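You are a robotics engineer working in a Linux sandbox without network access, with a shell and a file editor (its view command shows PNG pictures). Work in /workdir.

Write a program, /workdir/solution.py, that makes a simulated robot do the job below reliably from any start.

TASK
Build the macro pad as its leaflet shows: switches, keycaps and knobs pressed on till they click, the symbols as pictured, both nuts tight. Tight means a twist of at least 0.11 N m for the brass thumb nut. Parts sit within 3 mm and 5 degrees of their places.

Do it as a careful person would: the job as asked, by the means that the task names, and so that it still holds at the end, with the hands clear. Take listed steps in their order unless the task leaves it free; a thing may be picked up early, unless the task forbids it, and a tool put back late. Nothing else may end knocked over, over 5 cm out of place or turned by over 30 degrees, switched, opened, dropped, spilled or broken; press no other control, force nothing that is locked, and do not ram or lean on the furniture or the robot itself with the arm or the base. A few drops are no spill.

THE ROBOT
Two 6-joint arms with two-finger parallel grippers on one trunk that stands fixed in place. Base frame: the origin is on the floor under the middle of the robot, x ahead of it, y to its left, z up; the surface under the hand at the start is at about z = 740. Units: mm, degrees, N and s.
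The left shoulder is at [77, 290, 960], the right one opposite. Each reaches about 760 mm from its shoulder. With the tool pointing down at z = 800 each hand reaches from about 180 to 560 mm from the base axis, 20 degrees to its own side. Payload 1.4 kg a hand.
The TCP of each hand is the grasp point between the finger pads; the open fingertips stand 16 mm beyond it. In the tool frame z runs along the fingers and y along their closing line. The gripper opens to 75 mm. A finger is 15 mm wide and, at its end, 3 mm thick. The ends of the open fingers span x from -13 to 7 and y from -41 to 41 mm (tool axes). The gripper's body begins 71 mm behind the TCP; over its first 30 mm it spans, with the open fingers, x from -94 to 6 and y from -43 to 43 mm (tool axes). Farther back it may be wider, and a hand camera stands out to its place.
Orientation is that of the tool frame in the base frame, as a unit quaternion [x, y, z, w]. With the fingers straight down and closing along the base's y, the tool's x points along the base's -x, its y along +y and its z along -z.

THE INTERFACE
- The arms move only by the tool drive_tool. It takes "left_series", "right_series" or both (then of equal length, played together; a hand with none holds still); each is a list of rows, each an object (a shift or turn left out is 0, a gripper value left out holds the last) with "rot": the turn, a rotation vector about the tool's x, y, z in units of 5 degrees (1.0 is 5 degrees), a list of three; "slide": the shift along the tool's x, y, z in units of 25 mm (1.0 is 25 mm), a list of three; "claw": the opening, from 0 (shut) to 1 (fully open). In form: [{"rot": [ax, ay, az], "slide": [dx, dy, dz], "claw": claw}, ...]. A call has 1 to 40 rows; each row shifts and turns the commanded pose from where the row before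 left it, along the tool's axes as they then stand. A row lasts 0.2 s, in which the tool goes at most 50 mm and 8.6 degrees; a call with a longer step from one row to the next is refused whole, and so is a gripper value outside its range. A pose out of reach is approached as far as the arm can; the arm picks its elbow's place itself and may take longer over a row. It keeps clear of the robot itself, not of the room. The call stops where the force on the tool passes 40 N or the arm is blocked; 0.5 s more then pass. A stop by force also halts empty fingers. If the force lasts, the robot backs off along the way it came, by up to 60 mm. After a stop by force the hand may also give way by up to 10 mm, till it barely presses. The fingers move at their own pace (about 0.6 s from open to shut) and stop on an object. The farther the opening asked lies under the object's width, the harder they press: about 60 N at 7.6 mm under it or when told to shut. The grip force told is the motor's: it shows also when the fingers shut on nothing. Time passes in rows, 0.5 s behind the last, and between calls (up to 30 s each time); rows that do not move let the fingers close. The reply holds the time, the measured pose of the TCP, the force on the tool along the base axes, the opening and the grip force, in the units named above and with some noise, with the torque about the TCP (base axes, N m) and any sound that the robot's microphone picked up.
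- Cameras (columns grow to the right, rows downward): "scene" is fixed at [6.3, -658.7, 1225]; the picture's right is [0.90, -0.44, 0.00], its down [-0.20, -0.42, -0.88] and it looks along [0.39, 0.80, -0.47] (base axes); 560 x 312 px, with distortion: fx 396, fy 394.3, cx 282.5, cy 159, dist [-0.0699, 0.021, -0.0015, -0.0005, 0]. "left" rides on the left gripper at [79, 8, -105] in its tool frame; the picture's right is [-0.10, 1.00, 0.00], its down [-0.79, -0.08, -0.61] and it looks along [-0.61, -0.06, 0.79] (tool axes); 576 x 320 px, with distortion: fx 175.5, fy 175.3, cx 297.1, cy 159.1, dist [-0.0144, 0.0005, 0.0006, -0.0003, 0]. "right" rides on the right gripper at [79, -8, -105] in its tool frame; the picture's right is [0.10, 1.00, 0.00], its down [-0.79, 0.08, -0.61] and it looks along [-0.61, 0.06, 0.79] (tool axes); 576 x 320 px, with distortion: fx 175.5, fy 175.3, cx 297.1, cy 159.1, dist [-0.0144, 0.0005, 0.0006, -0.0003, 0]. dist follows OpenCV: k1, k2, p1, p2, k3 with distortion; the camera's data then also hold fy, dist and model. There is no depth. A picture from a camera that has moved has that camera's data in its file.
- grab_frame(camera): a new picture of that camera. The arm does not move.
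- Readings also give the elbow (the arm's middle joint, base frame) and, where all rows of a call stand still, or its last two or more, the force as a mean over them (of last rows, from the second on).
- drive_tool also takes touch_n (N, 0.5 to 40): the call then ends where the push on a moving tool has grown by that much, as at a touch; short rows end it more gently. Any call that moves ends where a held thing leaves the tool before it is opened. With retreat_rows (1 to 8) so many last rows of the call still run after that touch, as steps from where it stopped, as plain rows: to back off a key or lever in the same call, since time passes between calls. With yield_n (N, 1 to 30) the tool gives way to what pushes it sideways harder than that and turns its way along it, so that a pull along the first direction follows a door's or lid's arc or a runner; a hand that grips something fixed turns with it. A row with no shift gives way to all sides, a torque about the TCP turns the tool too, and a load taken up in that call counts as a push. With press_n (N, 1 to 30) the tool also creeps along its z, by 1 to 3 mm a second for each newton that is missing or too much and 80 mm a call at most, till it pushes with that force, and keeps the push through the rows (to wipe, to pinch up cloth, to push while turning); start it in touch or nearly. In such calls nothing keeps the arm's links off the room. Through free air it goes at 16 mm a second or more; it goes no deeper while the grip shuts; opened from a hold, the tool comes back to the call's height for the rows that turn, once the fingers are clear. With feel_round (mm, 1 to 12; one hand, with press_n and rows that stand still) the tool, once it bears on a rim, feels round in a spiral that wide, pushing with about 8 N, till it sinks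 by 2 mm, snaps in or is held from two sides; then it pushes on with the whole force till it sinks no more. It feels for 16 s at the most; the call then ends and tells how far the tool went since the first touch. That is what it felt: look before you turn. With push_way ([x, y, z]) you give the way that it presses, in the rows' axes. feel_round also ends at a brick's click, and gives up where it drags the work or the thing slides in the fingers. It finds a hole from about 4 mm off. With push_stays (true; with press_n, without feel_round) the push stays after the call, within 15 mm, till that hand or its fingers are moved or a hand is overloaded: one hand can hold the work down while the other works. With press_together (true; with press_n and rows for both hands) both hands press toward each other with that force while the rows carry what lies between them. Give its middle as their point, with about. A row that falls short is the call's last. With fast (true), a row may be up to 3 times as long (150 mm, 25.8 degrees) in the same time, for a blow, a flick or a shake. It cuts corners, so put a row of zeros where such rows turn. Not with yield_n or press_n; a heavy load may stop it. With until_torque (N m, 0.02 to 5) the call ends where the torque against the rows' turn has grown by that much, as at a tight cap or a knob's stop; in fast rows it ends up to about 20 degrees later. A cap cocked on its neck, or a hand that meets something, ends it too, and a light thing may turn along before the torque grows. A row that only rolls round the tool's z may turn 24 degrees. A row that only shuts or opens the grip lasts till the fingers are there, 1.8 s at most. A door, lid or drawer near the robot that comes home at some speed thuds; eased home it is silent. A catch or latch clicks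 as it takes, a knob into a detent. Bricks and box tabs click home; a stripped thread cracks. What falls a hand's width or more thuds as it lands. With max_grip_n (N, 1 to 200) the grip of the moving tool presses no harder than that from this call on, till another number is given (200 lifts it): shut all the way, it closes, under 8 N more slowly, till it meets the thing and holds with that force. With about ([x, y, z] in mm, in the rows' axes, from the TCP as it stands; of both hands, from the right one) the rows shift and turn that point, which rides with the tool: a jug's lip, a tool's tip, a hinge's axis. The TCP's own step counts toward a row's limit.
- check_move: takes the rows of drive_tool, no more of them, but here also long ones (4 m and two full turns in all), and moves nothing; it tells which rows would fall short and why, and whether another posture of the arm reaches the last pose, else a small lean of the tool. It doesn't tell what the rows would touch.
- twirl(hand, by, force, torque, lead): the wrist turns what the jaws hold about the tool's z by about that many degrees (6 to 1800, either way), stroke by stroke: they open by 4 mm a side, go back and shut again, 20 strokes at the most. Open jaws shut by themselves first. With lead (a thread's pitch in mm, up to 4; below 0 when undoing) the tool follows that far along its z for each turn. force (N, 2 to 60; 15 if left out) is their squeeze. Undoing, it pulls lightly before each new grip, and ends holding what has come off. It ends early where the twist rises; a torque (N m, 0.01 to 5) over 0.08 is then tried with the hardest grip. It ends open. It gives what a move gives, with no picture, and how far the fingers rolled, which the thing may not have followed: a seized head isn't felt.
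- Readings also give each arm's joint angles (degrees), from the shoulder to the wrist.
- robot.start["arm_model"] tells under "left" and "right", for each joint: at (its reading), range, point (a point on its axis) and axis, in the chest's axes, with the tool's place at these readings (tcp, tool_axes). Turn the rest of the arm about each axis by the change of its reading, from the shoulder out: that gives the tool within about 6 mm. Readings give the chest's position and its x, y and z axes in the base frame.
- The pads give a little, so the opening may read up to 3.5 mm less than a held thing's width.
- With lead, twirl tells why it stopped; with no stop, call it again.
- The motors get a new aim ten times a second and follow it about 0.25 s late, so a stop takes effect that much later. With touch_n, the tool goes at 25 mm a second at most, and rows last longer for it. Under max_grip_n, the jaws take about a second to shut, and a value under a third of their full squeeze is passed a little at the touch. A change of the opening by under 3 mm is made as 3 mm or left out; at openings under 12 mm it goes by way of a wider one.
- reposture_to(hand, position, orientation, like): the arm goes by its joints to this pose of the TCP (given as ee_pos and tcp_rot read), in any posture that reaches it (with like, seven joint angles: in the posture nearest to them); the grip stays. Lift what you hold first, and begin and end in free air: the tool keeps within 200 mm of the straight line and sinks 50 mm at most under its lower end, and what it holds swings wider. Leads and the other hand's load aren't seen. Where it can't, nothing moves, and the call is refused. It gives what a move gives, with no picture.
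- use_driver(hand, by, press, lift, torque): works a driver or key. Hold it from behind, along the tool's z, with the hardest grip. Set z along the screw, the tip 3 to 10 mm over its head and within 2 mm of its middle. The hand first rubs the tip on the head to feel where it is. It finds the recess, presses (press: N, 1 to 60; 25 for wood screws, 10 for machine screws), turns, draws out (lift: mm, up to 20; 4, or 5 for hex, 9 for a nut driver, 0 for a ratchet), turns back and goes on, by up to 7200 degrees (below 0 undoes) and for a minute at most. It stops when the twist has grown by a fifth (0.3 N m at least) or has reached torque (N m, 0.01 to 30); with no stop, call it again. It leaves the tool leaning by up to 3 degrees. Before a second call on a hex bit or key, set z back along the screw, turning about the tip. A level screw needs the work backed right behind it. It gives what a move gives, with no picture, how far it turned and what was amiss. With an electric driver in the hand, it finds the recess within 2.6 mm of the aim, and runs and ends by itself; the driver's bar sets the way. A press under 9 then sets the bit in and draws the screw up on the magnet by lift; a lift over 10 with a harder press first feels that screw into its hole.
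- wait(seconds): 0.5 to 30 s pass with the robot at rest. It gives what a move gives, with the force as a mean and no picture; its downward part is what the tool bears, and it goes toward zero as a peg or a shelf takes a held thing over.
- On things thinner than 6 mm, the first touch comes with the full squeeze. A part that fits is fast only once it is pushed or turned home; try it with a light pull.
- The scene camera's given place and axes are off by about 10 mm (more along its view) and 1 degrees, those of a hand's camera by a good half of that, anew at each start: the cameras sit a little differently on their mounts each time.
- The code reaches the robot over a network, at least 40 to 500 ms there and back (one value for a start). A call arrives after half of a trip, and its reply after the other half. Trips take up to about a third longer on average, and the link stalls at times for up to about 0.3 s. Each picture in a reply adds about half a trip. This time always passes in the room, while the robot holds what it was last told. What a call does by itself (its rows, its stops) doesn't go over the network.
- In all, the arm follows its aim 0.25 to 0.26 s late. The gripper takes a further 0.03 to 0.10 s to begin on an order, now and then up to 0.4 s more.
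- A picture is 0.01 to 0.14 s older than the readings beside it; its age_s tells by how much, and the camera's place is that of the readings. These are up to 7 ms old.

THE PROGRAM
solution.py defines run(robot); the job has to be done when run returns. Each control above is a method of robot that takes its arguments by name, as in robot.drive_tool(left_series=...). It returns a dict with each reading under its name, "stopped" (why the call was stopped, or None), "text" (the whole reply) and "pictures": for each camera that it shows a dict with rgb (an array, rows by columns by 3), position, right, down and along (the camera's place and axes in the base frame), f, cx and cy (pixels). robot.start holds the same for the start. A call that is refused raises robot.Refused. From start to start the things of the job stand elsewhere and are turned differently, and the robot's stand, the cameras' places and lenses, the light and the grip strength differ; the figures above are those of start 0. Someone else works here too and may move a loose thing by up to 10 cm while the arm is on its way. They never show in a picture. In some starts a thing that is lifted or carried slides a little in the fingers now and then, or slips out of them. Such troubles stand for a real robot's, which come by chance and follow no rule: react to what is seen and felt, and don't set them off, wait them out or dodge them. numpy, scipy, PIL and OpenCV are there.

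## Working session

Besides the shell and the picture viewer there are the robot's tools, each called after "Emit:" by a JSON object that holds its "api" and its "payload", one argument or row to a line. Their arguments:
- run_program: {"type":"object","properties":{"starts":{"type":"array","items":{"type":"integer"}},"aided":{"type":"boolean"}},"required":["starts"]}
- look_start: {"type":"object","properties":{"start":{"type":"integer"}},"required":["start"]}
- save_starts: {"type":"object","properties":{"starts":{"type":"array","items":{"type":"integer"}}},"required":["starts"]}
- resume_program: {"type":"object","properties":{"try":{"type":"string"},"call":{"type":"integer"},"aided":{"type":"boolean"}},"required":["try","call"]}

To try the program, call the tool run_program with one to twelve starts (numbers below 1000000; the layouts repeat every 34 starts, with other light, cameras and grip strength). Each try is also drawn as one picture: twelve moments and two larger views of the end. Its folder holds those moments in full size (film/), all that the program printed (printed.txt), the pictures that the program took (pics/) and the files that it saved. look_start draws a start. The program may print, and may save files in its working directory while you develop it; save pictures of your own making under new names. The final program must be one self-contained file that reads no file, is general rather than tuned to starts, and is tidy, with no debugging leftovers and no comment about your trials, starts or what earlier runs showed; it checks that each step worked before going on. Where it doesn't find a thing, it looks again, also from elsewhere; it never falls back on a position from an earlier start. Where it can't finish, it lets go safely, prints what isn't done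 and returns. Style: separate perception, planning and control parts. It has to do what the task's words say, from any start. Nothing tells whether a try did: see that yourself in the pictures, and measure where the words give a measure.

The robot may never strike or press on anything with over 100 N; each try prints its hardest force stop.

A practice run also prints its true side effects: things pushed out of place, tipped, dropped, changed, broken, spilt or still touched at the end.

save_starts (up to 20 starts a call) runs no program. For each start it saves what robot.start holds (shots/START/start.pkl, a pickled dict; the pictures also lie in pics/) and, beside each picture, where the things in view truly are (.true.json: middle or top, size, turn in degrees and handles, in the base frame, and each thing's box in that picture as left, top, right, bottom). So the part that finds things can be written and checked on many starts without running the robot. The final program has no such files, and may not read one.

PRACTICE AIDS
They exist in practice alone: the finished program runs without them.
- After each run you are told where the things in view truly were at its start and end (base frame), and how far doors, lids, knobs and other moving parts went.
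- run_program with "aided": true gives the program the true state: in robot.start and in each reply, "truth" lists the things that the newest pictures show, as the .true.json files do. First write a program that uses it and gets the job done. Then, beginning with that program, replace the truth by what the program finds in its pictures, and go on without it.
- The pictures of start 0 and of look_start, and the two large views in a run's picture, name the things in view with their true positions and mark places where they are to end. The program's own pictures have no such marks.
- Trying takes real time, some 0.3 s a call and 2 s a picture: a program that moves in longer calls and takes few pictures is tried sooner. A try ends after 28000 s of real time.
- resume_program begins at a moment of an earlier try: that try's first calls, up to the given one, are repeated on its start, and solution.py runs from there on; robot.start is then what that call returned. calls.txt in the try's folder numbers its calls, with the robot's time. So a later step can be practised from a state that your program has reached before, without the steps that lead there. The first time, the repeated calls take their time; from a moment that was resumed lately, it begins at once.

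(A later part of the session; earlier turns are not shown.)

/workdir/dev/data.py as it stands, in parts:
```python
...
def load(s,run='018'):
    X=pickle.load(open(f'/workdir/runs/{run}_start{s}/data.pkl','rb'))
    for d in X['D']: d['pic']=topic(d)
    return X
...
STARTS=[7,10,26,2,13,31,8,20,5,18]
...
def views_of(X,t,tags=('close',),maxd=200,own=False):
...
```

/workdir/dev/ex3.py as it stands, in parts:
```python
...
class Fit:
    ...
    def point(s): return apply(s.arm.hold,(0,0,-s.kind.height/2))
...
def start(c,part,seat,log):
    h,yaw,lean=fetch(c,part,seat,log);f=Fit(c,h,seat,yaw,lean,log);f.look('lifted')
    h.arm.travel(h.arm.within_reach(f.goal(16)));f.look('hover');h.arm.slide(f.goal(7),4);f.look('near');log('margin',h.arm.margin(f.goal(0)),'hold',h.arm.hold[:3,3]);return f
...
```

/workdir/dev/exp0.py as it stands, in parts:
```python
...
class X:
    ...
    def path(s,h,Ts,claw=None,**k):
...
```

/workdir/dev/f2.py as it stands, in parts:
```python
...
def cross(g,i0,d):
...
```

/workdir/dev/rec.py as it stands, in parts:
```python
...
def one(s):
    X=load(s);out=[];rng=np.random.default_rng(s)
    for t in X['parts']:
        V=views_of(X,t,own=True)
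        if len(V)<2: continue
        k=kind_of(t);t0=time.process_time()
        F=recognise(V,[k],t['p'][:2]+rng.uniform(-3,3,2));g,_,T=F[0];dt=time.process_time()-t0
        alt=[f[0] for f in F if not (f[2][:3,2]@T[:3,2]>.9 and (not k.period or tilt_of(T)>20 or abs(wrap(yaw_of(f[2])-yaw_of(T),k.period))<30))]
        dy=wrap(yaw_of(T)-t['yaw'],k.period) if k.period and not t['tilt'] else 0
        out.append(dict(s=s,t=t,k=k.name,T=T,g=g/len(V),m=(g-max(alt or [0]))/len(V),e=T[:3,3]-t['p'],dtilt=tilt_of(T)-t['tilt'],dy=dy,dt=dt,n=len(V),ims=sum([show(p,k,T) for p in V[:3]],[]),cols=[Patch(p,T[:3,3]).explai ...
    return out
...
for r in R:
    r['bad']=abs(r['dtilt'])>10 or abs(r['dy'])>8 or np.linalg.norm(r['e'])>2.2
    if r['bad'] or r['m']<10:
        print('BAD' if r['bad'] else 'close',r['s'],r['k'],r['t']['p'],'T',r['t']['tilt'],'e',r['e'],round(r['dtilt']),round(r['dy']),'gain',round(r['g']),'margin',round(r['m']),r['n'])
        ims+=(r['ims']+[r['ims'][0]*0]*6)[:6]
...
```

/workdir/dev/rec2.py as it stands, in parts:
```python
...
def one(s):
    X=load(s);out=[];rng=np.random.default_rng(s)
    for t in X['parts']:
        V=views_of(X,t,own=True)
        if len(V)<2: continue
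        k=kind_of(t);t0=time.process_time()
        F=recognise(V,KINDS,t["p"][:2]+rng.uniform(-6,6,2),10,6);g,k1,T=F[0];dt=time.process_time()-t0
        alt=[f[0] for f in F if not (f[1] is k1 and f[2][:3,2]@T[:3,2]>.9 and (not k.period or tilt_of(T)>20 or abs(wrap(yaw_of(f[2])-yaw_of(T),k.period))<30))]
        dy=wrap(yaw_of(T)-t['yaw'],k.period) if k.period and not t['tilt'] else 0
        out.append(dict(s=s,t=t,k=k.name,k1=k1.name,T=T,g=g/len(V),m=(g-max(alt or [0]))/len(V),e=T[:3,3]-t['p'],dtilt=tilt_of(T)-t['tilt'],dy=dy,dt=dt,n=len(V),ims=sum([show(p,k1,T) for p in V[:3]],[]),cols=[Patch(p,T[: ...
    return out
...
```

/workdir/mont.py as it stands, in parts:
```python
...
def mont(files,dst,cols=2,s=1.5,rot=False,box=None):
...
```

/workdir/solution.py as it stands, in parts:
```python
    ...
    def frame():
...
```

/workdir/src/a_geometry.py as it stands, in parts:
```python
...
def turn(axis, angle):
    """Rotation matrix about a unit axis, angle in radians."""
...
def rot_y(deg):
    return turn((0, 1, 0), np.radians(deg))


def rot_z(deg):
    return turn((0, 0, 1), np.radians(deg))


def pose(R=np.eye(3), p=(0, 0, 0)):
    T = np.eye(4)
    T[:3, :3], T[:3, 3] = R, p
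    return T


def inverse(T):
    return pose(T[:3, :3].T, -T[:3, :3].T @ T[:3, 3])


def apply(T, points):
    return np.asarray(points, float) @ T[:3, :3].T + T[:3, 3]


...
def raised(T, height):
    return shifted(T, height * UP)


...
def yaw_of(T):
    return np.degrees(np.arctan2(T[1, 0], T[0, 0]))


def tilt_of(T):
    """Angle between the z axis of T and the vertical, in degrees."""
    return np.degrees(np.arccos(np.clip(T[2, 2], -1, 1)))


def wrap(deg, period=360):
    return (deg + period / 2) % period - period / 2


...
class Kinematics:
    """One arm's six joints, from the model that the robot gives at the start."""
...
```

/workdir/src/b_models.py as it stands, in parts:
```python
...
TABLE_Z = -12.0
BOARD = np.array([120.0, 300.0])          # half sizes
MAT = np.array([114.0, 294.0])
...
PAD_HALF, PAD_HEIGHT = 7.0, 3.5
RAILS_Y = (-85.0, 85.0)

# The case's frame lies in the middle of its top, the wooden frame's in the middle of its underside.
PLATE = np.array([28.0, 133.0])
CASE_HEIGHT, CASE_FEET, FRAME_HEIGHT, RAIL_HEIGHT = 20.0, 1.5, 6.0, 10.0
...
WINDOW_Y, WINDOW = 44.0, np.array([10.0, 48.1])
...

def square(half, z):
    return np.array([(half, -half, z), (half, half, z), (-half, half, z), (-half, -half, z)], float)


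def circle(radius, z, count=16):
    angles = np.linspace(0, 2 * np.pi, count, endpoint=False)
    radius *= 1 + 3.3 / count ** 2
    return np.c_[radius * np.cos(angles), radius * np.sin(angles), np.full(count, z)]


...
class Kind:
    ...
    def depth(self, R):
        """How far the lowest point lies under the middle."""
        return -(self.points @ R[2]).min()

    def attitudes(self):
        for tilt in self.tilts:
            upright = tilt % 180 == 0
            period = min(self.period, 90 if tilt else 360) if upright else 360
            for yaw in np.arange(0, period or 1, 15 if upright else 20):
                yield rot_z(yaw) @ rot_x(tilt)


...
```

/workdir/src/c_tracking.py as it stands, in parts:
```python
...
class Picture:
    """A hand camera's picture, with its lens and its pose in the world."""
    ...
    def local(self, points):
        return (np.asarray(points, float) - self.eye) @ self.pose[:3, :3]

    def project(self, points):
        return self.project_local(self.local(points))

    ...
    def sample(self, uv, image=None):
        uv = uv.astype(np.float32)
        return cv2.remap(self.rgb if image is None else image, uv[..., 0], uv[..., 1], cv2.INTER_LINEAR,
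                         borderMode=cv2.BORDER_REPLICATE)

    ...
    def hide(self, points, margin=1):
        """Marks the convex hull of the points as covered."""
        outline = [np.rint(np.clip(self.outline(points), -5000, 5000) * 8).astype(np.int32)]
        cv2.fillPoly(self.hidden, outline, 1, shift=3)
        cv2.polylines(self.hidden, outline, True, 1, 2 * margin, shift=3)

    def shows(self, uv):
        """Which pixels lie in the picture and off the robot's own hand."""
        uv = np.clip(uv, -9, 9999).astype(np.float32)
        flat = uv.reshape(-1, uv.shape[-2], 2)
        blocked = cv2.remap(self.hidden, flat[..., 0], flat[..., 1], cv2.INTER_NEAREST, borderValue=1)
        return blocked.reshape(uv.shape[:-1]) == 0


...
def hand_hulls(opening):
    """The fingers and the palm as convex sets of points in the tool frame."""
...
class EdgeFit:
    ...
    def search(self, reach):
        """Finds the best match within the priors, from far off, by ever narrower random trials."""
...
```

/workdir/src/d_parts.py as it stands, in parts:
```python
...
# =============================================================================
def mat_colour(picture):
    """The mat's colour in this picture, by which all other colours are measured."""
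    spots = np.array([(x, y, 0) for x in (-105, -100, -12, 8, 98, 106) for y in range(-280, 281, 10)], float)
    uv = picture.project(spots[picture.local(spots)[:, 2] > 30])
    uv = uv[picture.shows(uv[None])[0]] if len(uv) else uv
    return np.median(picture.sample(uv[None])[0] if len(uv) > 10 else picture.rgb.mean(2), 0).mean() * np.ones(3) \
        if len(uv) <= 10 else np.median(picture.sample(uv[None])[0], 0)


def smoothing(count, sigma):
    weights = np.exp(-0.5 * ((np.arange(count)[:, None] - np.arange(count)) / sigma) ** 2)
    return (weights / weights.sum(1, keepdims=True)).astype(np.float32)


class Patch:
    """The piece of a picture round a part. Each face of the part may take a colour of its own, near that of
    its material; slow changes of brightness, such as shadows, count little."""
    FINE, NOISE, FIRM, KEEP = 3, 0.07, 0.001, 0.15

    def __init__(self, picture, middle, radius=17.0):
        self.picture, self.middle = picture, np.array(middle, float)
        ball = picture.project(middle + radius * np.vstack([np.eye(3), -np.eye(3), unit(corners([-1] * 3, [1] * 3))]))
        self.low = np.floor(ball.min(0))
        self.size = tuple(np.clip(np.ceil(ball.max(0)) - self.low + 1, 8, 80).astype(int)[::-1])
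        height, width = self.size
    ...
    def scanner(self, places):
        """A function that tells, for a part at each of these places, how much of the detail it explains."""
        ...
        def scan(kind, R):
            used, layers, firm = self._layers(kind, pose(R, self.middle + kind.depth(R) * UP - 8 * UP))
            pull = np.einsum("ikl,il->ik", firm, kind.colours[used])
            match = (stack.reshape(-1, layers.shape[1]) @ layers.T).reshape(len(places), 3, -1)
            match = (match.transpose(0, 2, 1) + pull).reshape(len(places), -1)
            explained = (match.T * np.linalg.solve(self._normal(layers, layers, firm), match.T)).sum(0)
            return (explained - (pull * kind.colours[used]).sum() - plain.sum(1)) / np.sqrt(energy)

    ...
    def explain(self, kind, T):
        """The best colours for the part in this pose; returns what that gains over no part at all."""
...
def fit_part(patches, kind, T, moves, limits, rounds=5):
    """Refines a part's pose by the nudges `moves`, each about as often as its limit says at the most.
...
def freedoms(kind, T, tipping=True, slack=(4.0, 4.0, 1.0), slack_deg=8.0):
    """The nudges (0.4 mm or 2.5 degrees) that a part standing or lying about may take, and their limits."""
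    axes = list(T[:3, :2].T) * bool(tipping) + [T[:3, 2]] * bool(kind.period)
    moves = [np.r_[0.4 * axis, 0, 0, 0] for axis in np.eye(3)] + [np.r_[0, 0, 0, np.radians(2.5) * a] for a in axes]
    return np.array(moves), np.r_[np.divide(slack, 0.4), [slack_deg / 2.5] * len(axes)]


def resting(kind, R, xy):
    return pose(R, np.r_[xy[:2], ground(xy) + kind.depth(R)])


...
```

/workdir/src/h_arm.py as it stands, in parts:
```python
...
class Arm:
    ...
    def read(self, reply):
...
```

```bash
cd /workdir/dev; sed -e 's/F=recognise(V,\[k\],t\[.p.\]\[:2\]+rng.uniform(-3,3,2));g,_,T=F\[0\]/F=recognise(V,KINDS,t["p"][:2]+rng.uniform(-6,6,2),10,6);g,k1,T=F[0]/' -e 's/if not (f\[2\]\[:3,2\]@T/if not (f[1] is k1 and f[2][:3,2]@T/' -e 's/k=k.name,T=T/k=k.name,k1=k1.name,T=T/' -e "s/r\['bad'\]=abs/r['bad']=r['k']!=r['k1'] or abs/" -e "s/r\['s'\],r\['k'\],r\['t'\]/r['s'],r['k'],r['k1'],r['t']/" -e 's/show(p,k,T) for/show(p,k1,T) for/' rec.py > rec2.py; time python3 rec2.py
```

```text
BAD 10 yellow keycap nut [ 127. -254.    1.] T 46 e [-2.27  1.02 -2.16] 0 0 gain 236 margin 34 3
BAD 26 white keycap white keycap [127. -19.   2.] T 47 e [ 1.86 -0.42 -2.97] 2 0 gain 626 margin 193 3
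BAD 2 nut knob [-138.  -74.   -5.] T 0 e [ 7.43 -0.76  4.18] 88 0 gain 237 margin 0 3
BAD 13 switch switch [174. 175.  -4.] T 0 e [-0.03 -0.98 -2.03] 0 0 gain 257 margin 217 2
BAD 8 red keycap nut [ 127. -279.    2.] T 48 e [ 0.61  1.75 -5.3 ] 49 0 gain 145 margin 0 3
close 8 knob knob [-141.   38.   -1.] T 90 e [-0.23  1.25  0.62] -4 0 gain 472 margin 10 3
BAD 20 green keycap knob [144.  75.  -3.] T 110 e [3.5  2.18 4.38] -20 0 gain 183 margin 22 2
switch 45 sd [0.32 0.32 0.4 ] mean [ 0.12 -0.    0.3 ] yaw 0.6 gain [251. 605.] margin [263. 330. 522.] t 6.64
nut 16 sd [0.45 0.39 0.54] mean [ 0.16 -0.15 -0.21] yaw 0.0 gain [168. 352.] margin [ 56.  71. 113.] t 6.36
knob 20 sd [0.47 0.69 0.47] mean [0.11 0.17 0.3 ] yaw 0.0 gain [347. 695.] margin [ 10.  18. 146.] t 6.33
white keycap 5 sd [0.4  0.47 0.58] mean [ 0.31  0.03 -0.02] yaw 0.3 gain [430. 723.] margin [14. 26. 50.] t 6.4
green keycap 6 sd [0.23 0.36 0.49] mean [-0.15  0.29  0.52] yaw 0.5 gain [332. 554.] margin [ 75.  88. 111.] t 5.81
red keycap 6 sd [0.37 0.31 0.46] mean [0.09 0.21 0.76] yaw 0.2 gain [382. 477.] margin [100. 105. 150.] t 6.89
blue keycap 9 sd [0.37 0.28 0.48] mean [0.03 0.29 0.66] yaw 0.6 gain [436. 607.] margin [20. 42. 86.] t 6.39
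yellow keycap 9 sd [0.22 0.21 0.28] mean [0.13 0.25 0.58] yaw 0.7 gain [494. 636.] margin [16. 20. 28.] t 5.94
real	7m56.018s
user	13m6.765s
sys	0m1.373s
```

```bash
cd /workdir/dev; cat > /tmp/a.py <<'E'
import sys; sys.path.insert(0,'/workdir/dev')
from data import *
R=pickle.load(open('/tmp/rec.pkl','rb'));S={};out={}
for s in STARTS:
    X=load(s)
    for r in [r for r in R if r['s']==s]:
        t=r['t'];V=views_of(X,t,own=True);px=[]
        for p in V:
            g=np.array([(x,y,z) for x in (-4,-2,0,2,4) for y in (-4,-2,0,2,4) for z in (-3,0,3)])
            px.append(np.log((p.sample(p.project(t['p']+g)[None])[0]+6)/(mat_colour(p)+6)))
        px=np.vstack(px);f=np.c_[px[:,0]-px[:,1],px[:,2]-px[:,1],px.mean(1)]
        out.setdefault(r['k'],[]).append(f)
    p=V[0];g=np.array([(x,y,-12) for x in (-140,140) for y in range(-300,300,10)]);uv=p.project(g);uv=uv[p.shows(uv[None])[0]]
    px=np.log((p.sample(uv[None])[0]+6)/(mat_colour(p)+6));out.setdefault('wood',[]).append(np.c_[px[:,0]-px[:,1],px[:,2]-px[:,1],px.mean(1)])
im=np.full((700,1500,3),255,np.uint8);col={'switch':(200,0,200),'nut':(0,90,140),'knob':(0,0,0),'white keycap':(170,170,170),'green keycap':(0,160,0),'red keycap':(0,0,255),'blue keycap':(255,0,0),'yellow keycap':(0,210,230),'wood':(255,200,0)}
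for k,L in out.items():
    M=np.array([np.median(f,0) for f in L]);print(k,len(L),M.mean(0),M.std(0),M.min(0),M.max(0))
    for f in np.vstack(L)[::4]: cv2.circle(im,(int(280+f[0]*250),int(250-f[1]*230)),1,col[k],-1);cv2.circle(im,(int(1150+f[2]*200),int(250-f[1]*230)),1,col[k],-1)
cv2.imwrite('/workdir/v/a.png',im)
E
python3 /tmp/a.py
```

```text
switch 46 [ 0.17 -0.08 -0.06] [0.05 0.02 0.17] [ 0.02 -0.11 -0.62] [ 0.25 -0.01  0.32]
nut 17 [ 0.29 -0.91 -0.78] [0.02 0.06 0.16] [ 0.26 -1.06 -1.03] [ 0.32 -0.8  -0.54]
white keycap 6 [ 0.06 -0.08  0.27] [0.01 0.01 0.11] [ 0.03 -0.09  0.11] [ 0.07 -0.06  0.38]
green keycap 7 [-0.57 -0.43 -0.36] [0.05 0.02 0.21] [-0.64 -0.45 -0.76] [-0.5  -0.39 -0.17]
red keycap 7 [ 0.99 -0.13 -0.49] [0.1  0.03 0.09] [ 0.83 -0.18 -0.61] [ 1.17 -0.1  -0.37]
blue keycap 9 [-0.34  0.43 -0.42] [0.08 0.04 0.19] [-0.47  0.37 -0.79] [-0.25  0.5  -0.23]
yellow keycap 10 [ 0.23 -1.08 -0.21] [0.02 0.06 0.09] [ 0.18 -1.19 -0.33] [ 0.24 -1.   -0.  ]
knob 20 [ 0.05 -0.03 -0.02] [0.01 0.02 0.22] [ 0.   -0.05 -0.38] [0.06 0.04 0.39]
wood 10 [ 0.17 -0.2  -0.15] [0.09 0.11 0.11] [-0.01 -0.29 -0.27] [ 0.24 -0.02  0.07]
```

View /workdir/v/a.png

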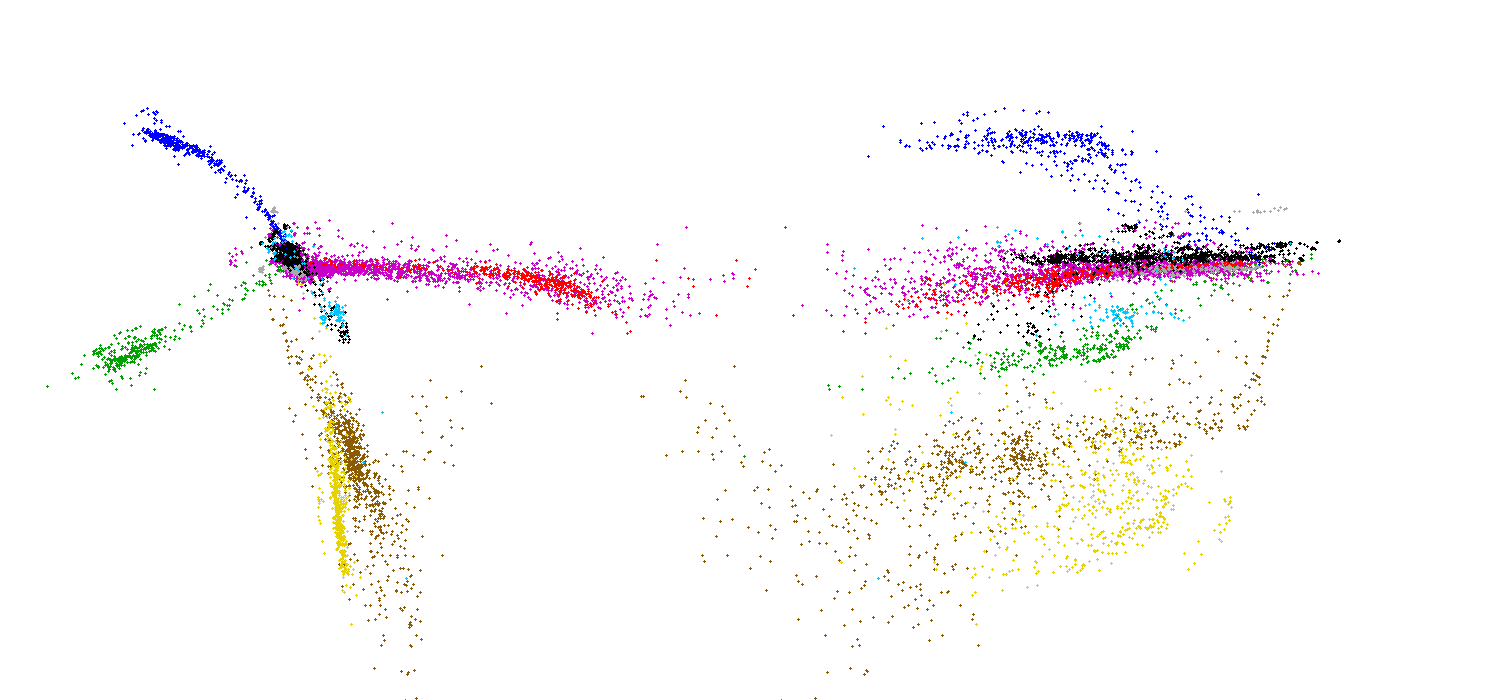

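```bash
cd /workdir/dev; cat > /tmp/a.py <<'E'
import sys; sys.path.insert(0,'/workdir/dev')
from data import *
LEAF={7:(225,11,-4.3),10:(215,-24,7.9),26:(229,22,0),2:(226,-15,5),13:(215,-31,2.7),31:(230,9,0),8:(223,-3,3.5),20:(234,-5,-8.9),18:(228,-24,-1.4)}
best=[]
for s,L in LEAF.items():
    X=load(s);T=pose(rot_z(L[2])@rot_y(26),(L[0],L[1],-12))
    for name,(y0,z0) in dict(above=(-112,42),done=(30,45)).items():
      y,z=np.meshgrid(np.arange(y0+36,y0-36,-.2),np.arange(z0+16,z0-16,-.2));P=apply(T,np.dstack([0*y,y,z]))
      for d in X['D']:
        p=d['pic'];m=P[80,180]
        if d['located'] and p.local(m)[2]>30 and p.shows(p.project(P[::20,::20])).all():
            a=p.project(np.array([P[80,180],P[80,190],P[70,180]]));best.append((name,abs(np.cross(a[1]-a[0],a[2]-a[0])),np.clip(p.sample(p.project(P))*150/np.median(p.sample(p.project(P))),0,255).astype(np.uint8)[...,::-1].copy()))
ims=[]
for n in ('above','done'): ims+=[b[2] for b in sorted([b for b in best if b[0]==n],key=lambda b:-b[1])[:6]]
mont(ims,'/workdir/v/a.png',3,1.5)
E
python3 /tmp/a.py 2>&1 | grep -v Deprec | tail -3
```

```text
  a=p.project(np.array([P[80,180],P[80,190],P[70,180]]));best.append((name,abs(np.cross(a[1]-a[0],a[2]-a[0])),np.clip(p.sample(p.project(P))*150/np.median(p.sample(p.project(P))),0,255).astype(np.uint8)[...,::-1].copy()))
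```

View /workdir/v/a.png

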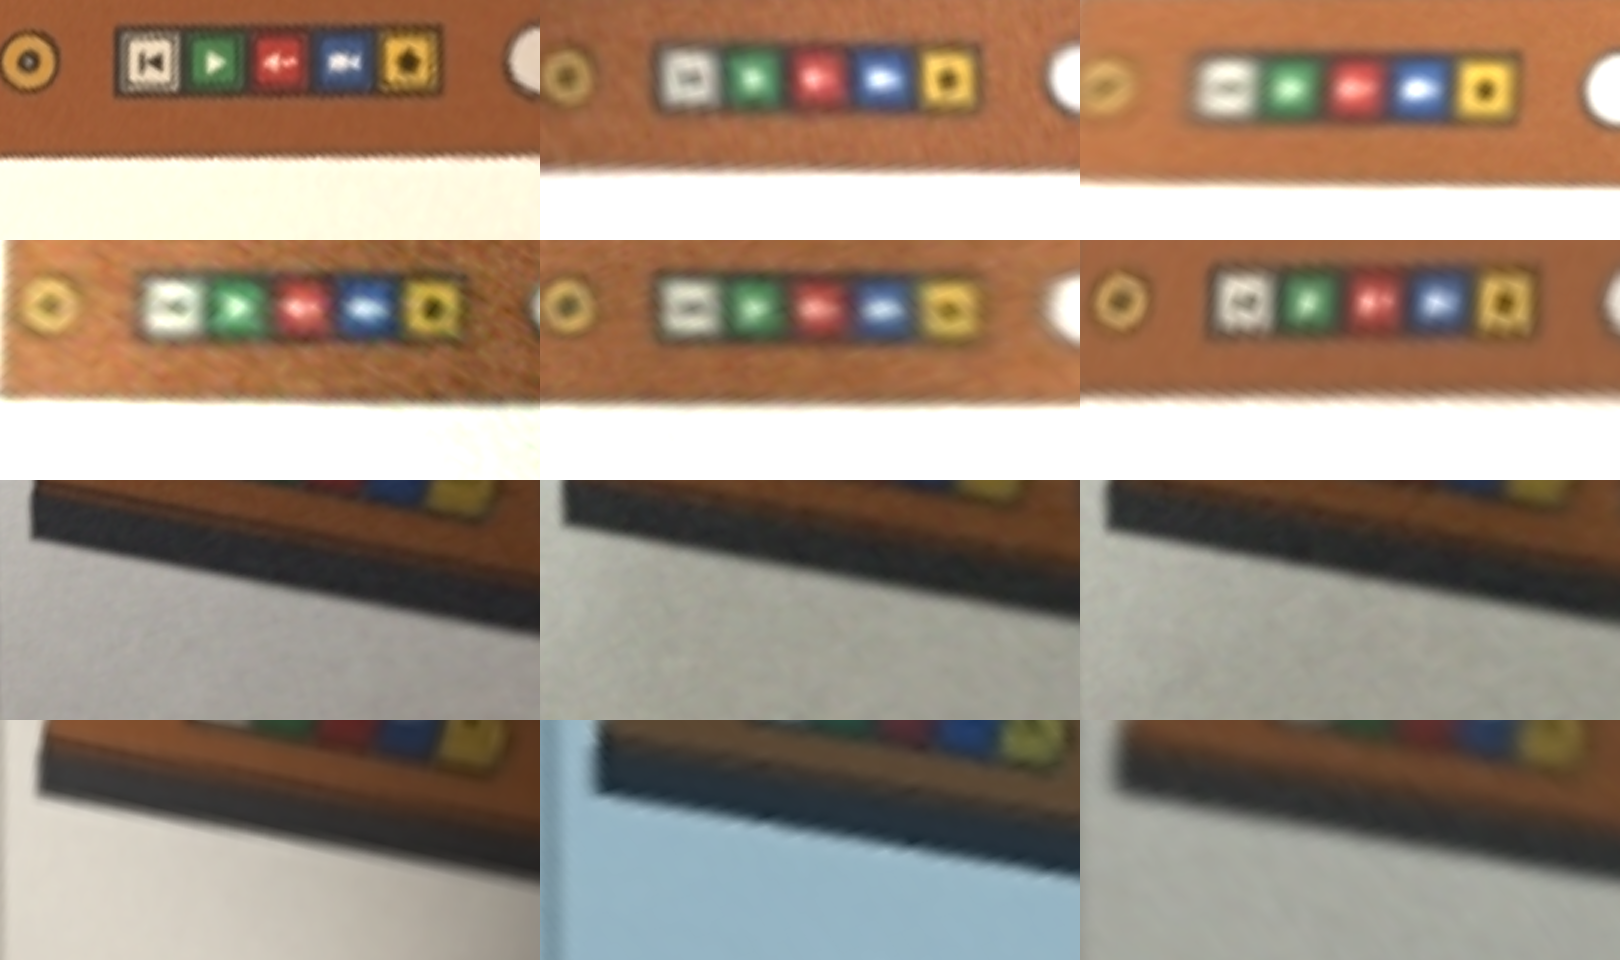

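```bash
cd /workdir; python3 - <<'E'
p='src/b_models.py';s=open(p).read()
s=s.replace('''def square(half, z):''','''# The middling colour of each kind of part against the mat's (see `shades`), and how much it varies.
LOOKS = {
    "switch": ((0.15, -0.07, -0.1), (0.09, 0.04, 0.3)),
    "nut": ((0.29, -0.91, -0.78), (0.05, 0.12, 0.2)),
    "knob": ((0.05, -0.03, 0.0), (0.03, 0.04, 0.3)),
    "white keycap": ((0.06, -0.08, 0.25), (0.03, 0.035, 0.17)),
    "green keycap": ((-0.57, -0.43, -0.36), (0.11, 0.07, 0.25)),
    "red keycap": ((0.99, -0.13, -0.49), (0.16, 0.06, 0.25)),
    "blue keycap": ((-0.34, 0.43, -0.42), (0.1, 0.08, 0.25)),
    "yellow keycap": ((0.23, -1.08, -0.25), (0.05, 0.12, 0.15)),
}


def square(half, z):''')
open(p,'w').write(s)
p='src/d_parts.py';s=open(p).read()
a=s.index('def mat_colour');b=s.index('def smoothing')
s=s[:a]+'''def mat_colour(picture):
    """The mat's colour in this picture, by which all other colours are measured."""
    spots = np.array([(x, y, 0) for x in (-105, -100, -12, 98, 106) for y in range(-280, 281, 10)]
                     + [(x, y, 0) for x in range(-80, 81, 20) for y in (-280, -180, -150, 150, 180, 280)], float)
    uv = picture.project(spots)
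    clear = picture.shows(uv[None])[0] & (picture.local(spots)[:, 2] > 30)
    return np.median(picture.sample(uv[None, clear])[0], 0) if clear.sum() > 10 else np.full(3, picture.rgb.mean())


def shades(colours, reference):
    """Colours against a reference, as redness, blueness and brightness."""
    red, green, blue = np.moveaxis(np.log((colours + 6) / (reference + 6)), -1, 0)
    return np.stack([red - green, blue - green, (red + green + blue) / 3], -1)


def oddness(pictures, kind, middle):
    """How badly the colour round this point suits a kind of part, in squared deviations."""
    core = middle + np.array(np.meshgrid(*[(-4, -2, 0, 2, 4)] * 2, (-3, 0, 3))).reshape(3, -1).T
    seen = np.vstack([shades(p.sample(p.project(core)[None])[0], mat_colour(p)) for p in pictures])
    mean, deviation = LOOKS[kind.name]
    return (((np.median(seen, 0) - mean) / deviation) ** 2).sum()


'''+s[b:]
a=s.index('def resting');
s=s[:a]+'''def resting(kind, R, xy, floor=ground):
    return pose(R, np.r_[xy[:2], floor(xy) + kind.depth(R)])


def scan_kinds(pictures, kinds, xy, reach, floor):
    """For every kind and attitude the best place round xy: (score, kind, pose), the best first."""
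    steps = np.arange(-reach, reach + 0.1, 1.5)
    places = np.array([(xy[0] + x, xy[1] + y, 8) for x in steps for y in steps if np.hypot(x, y) < reach + 1])
    places[:, 2] += floor(places)
    middle = np.r_[xy[:2], floor(xy) + 8]
    scanners = [Patch(picture, middle).scanner(places) for picture in pictures]
    found = []
    for kind in kinds:
        for R in kind.attitudes():
            scores = sum(scan(kind, R) for scan in scanners)
            found.append((scores.max(), kind, resting(kind, R, places[scores.argmax()], floor)))
    return sorted(found, key=lambda entry: -entry[0])


def same_way(kind, A, B):
    """Whether two poses of a part differ too little to be told apart by a rough search."""
    turned = wrap(yaw_of(inverse(A) @ B), kind.period) if kind.period and tilt_of(A) < 1 else 0
    return A[:3, 2] @ B[:3, 2] > 0.85 and abs(turned) < 40


def likely_kinds(pictures, kinds, middle):
    """The kinds whose colour is seen at or near this point."""
    near = middle + np.array([(0, 0, 0), (4, 0, 0), (-4, 0, 0), (0, 4, 0), (0, -4, 0)])
    odd = np.array([min(oddness(pictures, kind, point) for point in near) for kind in kinds])
    return [kind for kind, value in zip(kinds, odd) if value < odd.min() + 22]


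def recognise(pictures, kinds, xy, reach=9.0, floor=ground):
    """What lies round xy, and how: (merit for each picture, kind, pose), the best first."""
    kinds = likely_kinds(pictures, kinds, np.r_[xy[:2], floor(xy) + 8])
    rough = []
    for rank, (_, kind, T) in enumerate(scan_kinds(pictures, kinds, xy, reach, floor)):
        rivals = [U for other, U in rough if other is kind]
        first = not any((tilt_of(U) < 1) == (tilt_of(T) < 1) for U in rivals)
        if not any(same_way(kind, T, U) for U in rivals) and (len(rough) < 4 or first and rank < 60):
            rough.append((kind, T))
    patches = [Patch(picture, rough[0][1][:3, 3], 19) for picture in pictures]

    def judge(kind, T, rounds):
        tipped = tilt_of(T) % 180 > 1
        gain, T = fit_part(patches, kind, T, *freedoms(kind, T, tipped, (4.0, 4.0, 3.0 if tipped else 1.0)), rounds)
        return gain / len(patches) - 6 * min(oddness(pictures, kind, T[:3, 3]), 40) - 8 * (tilt_of(T) > 1), kind, T

    found = sorted((judge(kind, T, 2) for kind, T in rough), key=lambda entry: -entry[0])
    found = [judge(kind, T, 4) if merit > 0.7 * found[0][0] else (merit, kind, T) for merit, kind, T in found]
    return sorted(found, key=lambda entry: -entry[0])


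def symbol_votes(picture, kind, T):
    """How well a keycap's symbol suits the picture at each quarter turn."""
    patch = Patch(picture, T[:3, 3])
    return np.array([patch.explain(kind, T @ pose(rot_z(90 * quarter)))[0] for quarter in range(4)])
'''
s=s.replace("tipped = tilt_of(T) % 180 > 1","tipped = 1 < tilt_of(T) < 179")
open(p,'w').write(s)
p='src/f_survey.py';s=open(p).read()
s+='''

def find_slab(pictures, level, evidence, template, middle, yaws, reach):
    """Finds a large flat thing. `evidence` turns a picture's colours at this level into numbers, and `template`
    tells what they should be at points in the thing's own frame. Returns the pose that suits them best."""
    cell, size = 4.0, 85
    steps = np.arange(-size - round(reach / cell), size + round(reach / cell) + 1) * cell
    points = np.dstack([*np.meshgrid(middle[0] + steps, middle[1] + steps, indexing="ij"),
                        np.full((len(steps),) * 2, level)])
    total = np.zeros(points.shape[:2], np.float32)
    for picture in pictures:
        uv = picture.project(points)
        valid = picture.shows(uv) & (picture.local(points)[..., 2] > 50)
        if valid.any():
            total[valid] += evidence(picture, picture.sample(np.clip(uv, -9, 999))[valid])
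    local = np.dstack(np.meshgrid(*[np.arange(-size, size + 1) * cell] * 2, indexing="ij"))
    scores = np.array([cv2.matchTemplate(total, template(local @ rot_z(yaw)[:2, :2]).astype(np.float32), cv2.TM_CCORR)
                       for yaw in yaws])
    best, i, j = np.unravel_index(scores.argmax(), scores.shape)
    return pose(rot_z(yaws[best]), points[i + size, j + size])


def inside(points, half, middle=(0, 0)):
    return (np.abs(points[..., :2] - middle) < half).all(-1)


def find_board(pictures, table_z):
    """The board's pose in the base frame, roughly: a cool mat on warm wood, with the orange frame on it."""
    def warmth(picture, colours):
        value = np.log((colours[:, 0] + 6) / (colours[:, 2] + 6))
        return np.clip(value - np.quantile(value, 0.7), -0.45, 0.8) + 0.2

    def template(points):
        return (inside(points, BOARD + 36) - 2.0 * inside(points, MAT)) + 3 * inside(points, PLATE, (FRAME_X, 0))

    T = find_slab(pictures, table_z + 8 - TABLE_Z, warmth, template, (440, 0), np.arange(-20, 21, 2.0), 220)
    return raised(T, -8)


def find_frame(pictures, last):
    """The wooden frame's pose from its colour, near the last one."""
    def orange(picture, colours):
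        return np.clip(shades(colours, mat_colour(picture))[:, 0], 0.3, 0.6) - 0.35

    def template(points):
        return 2.0 * inside(points, PLATE) - inside(points, PLATE + 14) - 2 * inside(points, WINDOW, (0, WINDOW_Y))

    yaws = yaw_of(last) + np.arange(-180, 180, 3.0)
    return raised(find_slab(pictures, last[2, 3] + FRAME_HEIGHT, orange, template, last[:2, 3], yaws, 160), -FRAME_HEIGHT)


def find_case(pictures, last):
    """The bare case's pose from its darkness, near the last one."""
    def dark(picture, colours):
        return np.clip(-shades(colours, mat_colour(picture))[:, 2], 0.1, 0.5) - 0.2

    def template(points):
        return 2.0 * inside(points, PLATE) - inside(points, PLATE + 14)

    yaws = yaw_of(last) + np.arange(-60, 61, 2.0)
    return raised(find_slab(pictures, last[2, 3] - 6, dark, template, last[:2, 3], yaws, 120), 6)
'''
open(p,'w').write(s)
p='src/b_models.py';s=open(p).read()
s=s.replace("RAILS_Y = (-85.0, 85.0)","RAILS_Y = (-85.0, 85.0)\nFRAME_X, CASE_X = -60.0, 55.0             # where they lie at first")
open(p,'w').write(s)
E
cat > /tmp/a.py <<'E'
import sys; sys.path.insert(0,'/workdir/dev')
from data import *
for i in range(36):
    s=pickle.load(open(f'/workdir/shots/{i}/start.pkl','rb'));P=[]
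    for h in HANDS:
        p=Picture(s['pictures'][h]);K=Kinematics(s,h);p.pose=inverse(K.tool)@p.reported
        for hull in hand_hulls(75): p.hide(hull,6)
        p.pose=p.reported;P.append(p)
    P.append(Picture(s['pictures']['scene']))
    t=json.load(open(f'/workdir/shots/{i}/pics/000_scene.true.json'))['things'];f=np.array([u for u in t if 'frame' in u['name']][0]['centre'])+(60,0,-13)
    out=[]
    for Q in (P,P[2:],P[:2]):
        t0=time.process_time();T=find_board(Q,740);out.append(np.r_[(T[:3,3]-f)[:2],yaw_of(T)].round())
    print(i,*out,end=' | ' if i%2==0 else '\n')
print(time.process_time()-t0)
for s in STARTS[:4]:
    X=load(s);V=[d['pic'] for d in X['D'] if d['tag']=='survey' and d['located']];t0=time.process_time()
    A=find_frame(V,pose(rot_z(20),(-20,40,10)));B=find_case(V,pose(rot_z(21),(5,-40,20)));print(A[:3,3],yaw_of(A),B[:3,3],yaw_of(B),time.process_time()-t0)
E
python3 /tmp/a.py; cd dev; sed -i 's/rng.uniform(-6,6,2),10,6)/rng.uniform(-4,4,2))/; s/g=g\/len(V)/g=g/; s/(g-max(alt or \[0\]))\/len(V)/g-max(alt or [0])/' rec2.py; time python3 rec2.py
```

```text
0 [ 7. 22. -2.] [ 3. 22. -2.] [-17.  18.   2.] | 1 [-1.  2.  2.] [11. 94. -2.] [-5. -6.  2.]
2 [ 11. -12.   2.] [ 15. -20.  -2.] [-13.   4.   4.] | 3 [ 5.  6. -2.] [ 9.  6. -2.] [-7. -6. -6.]
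4 [-15.  12.  -2.] [-7. 40.  2.] [-27.   0.   2.] | 5 [ 13. -16.  -2.] [ 13. -28.  -2.] [13. 12. -2.]
6 [-11.   0.  -2.] [ 1. 24.  2.] [-15. -12.   2.] | 7 [  3. -12.   2.] [31. -8.  2.] [ -1. -12.   2.]
8 [ -1. -18.   2.] [ -1. -10.  -2.] [ -1. -22.   2.] | 9 [23. 20.  2.] [23. 32.  2.] [19.  8.  2.]
10 [-15. -14.  -2.] [-19.  -6.  -2.] [  9. -18.   4.] | 11 [-7.  2. -2.] [  1. -22.   2.] [-15.  26.  -2.]
12 [-7. -2. -2.] [-15.  -6.  -2.] [-3. -2. -2.] | 13 [-9. 10.  2.] [ 3. 14. -2.] [-13.   6.   2.]
14 [ -1. -18.   2.] [ 11. -14.  -2.] [ -9. -14.   4.] | 15 [ 1. -4. -2.] [-3. -4.  0.] [-31.  -4.  -2.]
16 [  3. -10.  -2.] [ -1. -14.   2.] [-1. -6. -4.] | 17 [ 5.  0. -2.] [ 5. 16. -2.] [ 5. -4.  2.]
18 [-1. -8.  2.] [-5. -8.  2.] [-61. -28.  -4.] | 19 [-7. 10.  2.] [17.  6. -2.] [-43.   2.  -4.]
20 [5. 2. 2.] [-7. -2.  2.] [13.  2.  2.] | 21 [-3.  4. -2.] [1. 8. 2.] [-3.  0. -2.]
22 [ -5. -10.  -2.] [ -1. -18.  -2.] [-13.  -6.  -4.] | 23 [ 3. 14. -4.] [-13.  22.  -2.] [  7. -38.  -4.]
24 [ 1. 10.  2.] [13. -6. -2.] [-7. 14.  2.] | 25 [5. 6. 2.] [1. 2. 2.] [13. 10. -2.]
26 [-1. 22. -2.] [-9. 18.  2.] [ 7. 26.  2.] | 27 [ 9.  0. -2.] [9. 0. 2.] [17. -4. -4.]
28 [ 13. -14.   2.] [ 17. -18.   2.] [ 1. 14.  2.] | 29 [13. -4. -2.] [13.  0.  0.] [ 1. -8.  2.]
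30 [-7. -4. -2.] [-11.   0.   2.] [-7. -8. -4.] | 31 [ 5. -6.  2.] [ 9. -6.  2.] [ 1. -2.  2.]
32 [-11.   4.  -2.] [  5. -16.   2.] [-23.  12.  -2.] | 33 [-9.  4.  2.] [  7. -16.  -2.] [-21.  12.  -2.]
34 [-9. 22.  2.] [-9. 18. -2.] [-5. 22.  2.] | 35 [-1.  2.  2.] [11. 10. -2.] [-5.  2.  2.]
0.12813474900000088
[-60.   0.  10.] -1.0 [45. 16. 20.] -7.0 0.9401320920000025
[-60.   0.  10.] -1.0 [37.  8. 20.] -3.0000000000000004 1.174441967
[-60.   0.  10.] -1.0 [41. 16. 20.] -5.0 0.9622275709999997
[-60.   0.  10.] -1.0 [37. 12. 20.] -1.0 0.8707360380000004
close 10 nut nut [-162. -107.   -5.] T 0 e [0.19 0.05 0.13] 0 0 gain 173 margin 9 3
BAD 26 white keycap white keycap [127. -19.   2.] T 47 e [ 1.46 -0.59 -2.43] 1 0 gain 637 margin 278 3
close 2 knob knob [-130. -161.   -1.] T 86 e [ 0.49 -1.45 -0.06] -1 0 gain 428 margin 8 3
BAD 13 switch switch [174. 175.  -4.] T 0 e [-0.06 -1.06 -2.08] 0 2 gain 261 margin 272 2
BAD 13 yellow keycap yellow keycap [ 151. -284.   -6.] T 0 e [0.11 0.35 0.43] 0 179 gain 482 margin 5 3
BAD 8 red keycap red keycap [ 127. -279.    2.] T 48 e [ 0.89  0.77 -2.04] 3 0 gain 241 margin 160 3
close 20 white keycap white keycap [165.  71.  -6.] T 0 e [-0.27 -0.79 -0.32] 0 0 gain 422 margin 10 3
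BAD 20 green keycap green keycap [144.  75.  -3.] T 110 e [ 1.48 -0.7  -2.94] -1 0 gain 381 margin 258 2
switch 45 sd [0.3  0.32 0.42] mean [ 0.13 -0.01  0.29] yaw 0.6 gain [251. 600.] margin [244. 286. 367.] t 2.43
nut 17 sd [0.45 0.38 0.59] mean [ 0.19 -0.15 -0.19] yaw 0.0 gain [137. 337.] margin [  9.  72. 110.] t 2.11
knob 20 sd [0.51 0.59 0.57] mean [0.11 0.18 0.29] yaw 0.0 gain [362. 674.] margin [  8.  12. 232.] t 2.64
white keycap 5 sd [0.41 0.47 0.54] mean [ 0.32  0.03 -0.01] yaw 0.5 gain [422. 719.] margin [10. 19. 46.] t 2.56
green keycap 6 sd [0.2  0.37 0.49] mean [-0.13  0.3   0.5 ] yaw 0.5 gain [326. 511.] margin [105. 111. 142.] t 1.01
red keycap 6 sd [0.39 0.31 0.49] mean [0.11 0.2  0.74] yaw 0.4 gain [358. 472.] margin [101. 106. 125.] t 1.06
blue keycap 9 sd [0.34 0.3  0.46] mean [0.05 0.29 0.68] yaw 0.7 gain [417. 589.] margin [24. 47. 87.] t 1.14
yellow keycap 9 sd [0.27 0.25 0.53] mean [0.27 0.26 0.43] yaw 0.7 gain [367. 638.] margin [13. 21. 35.] t 2.31
real	2m32.993s
user	4m26.245s
sys	0m0.972s
```

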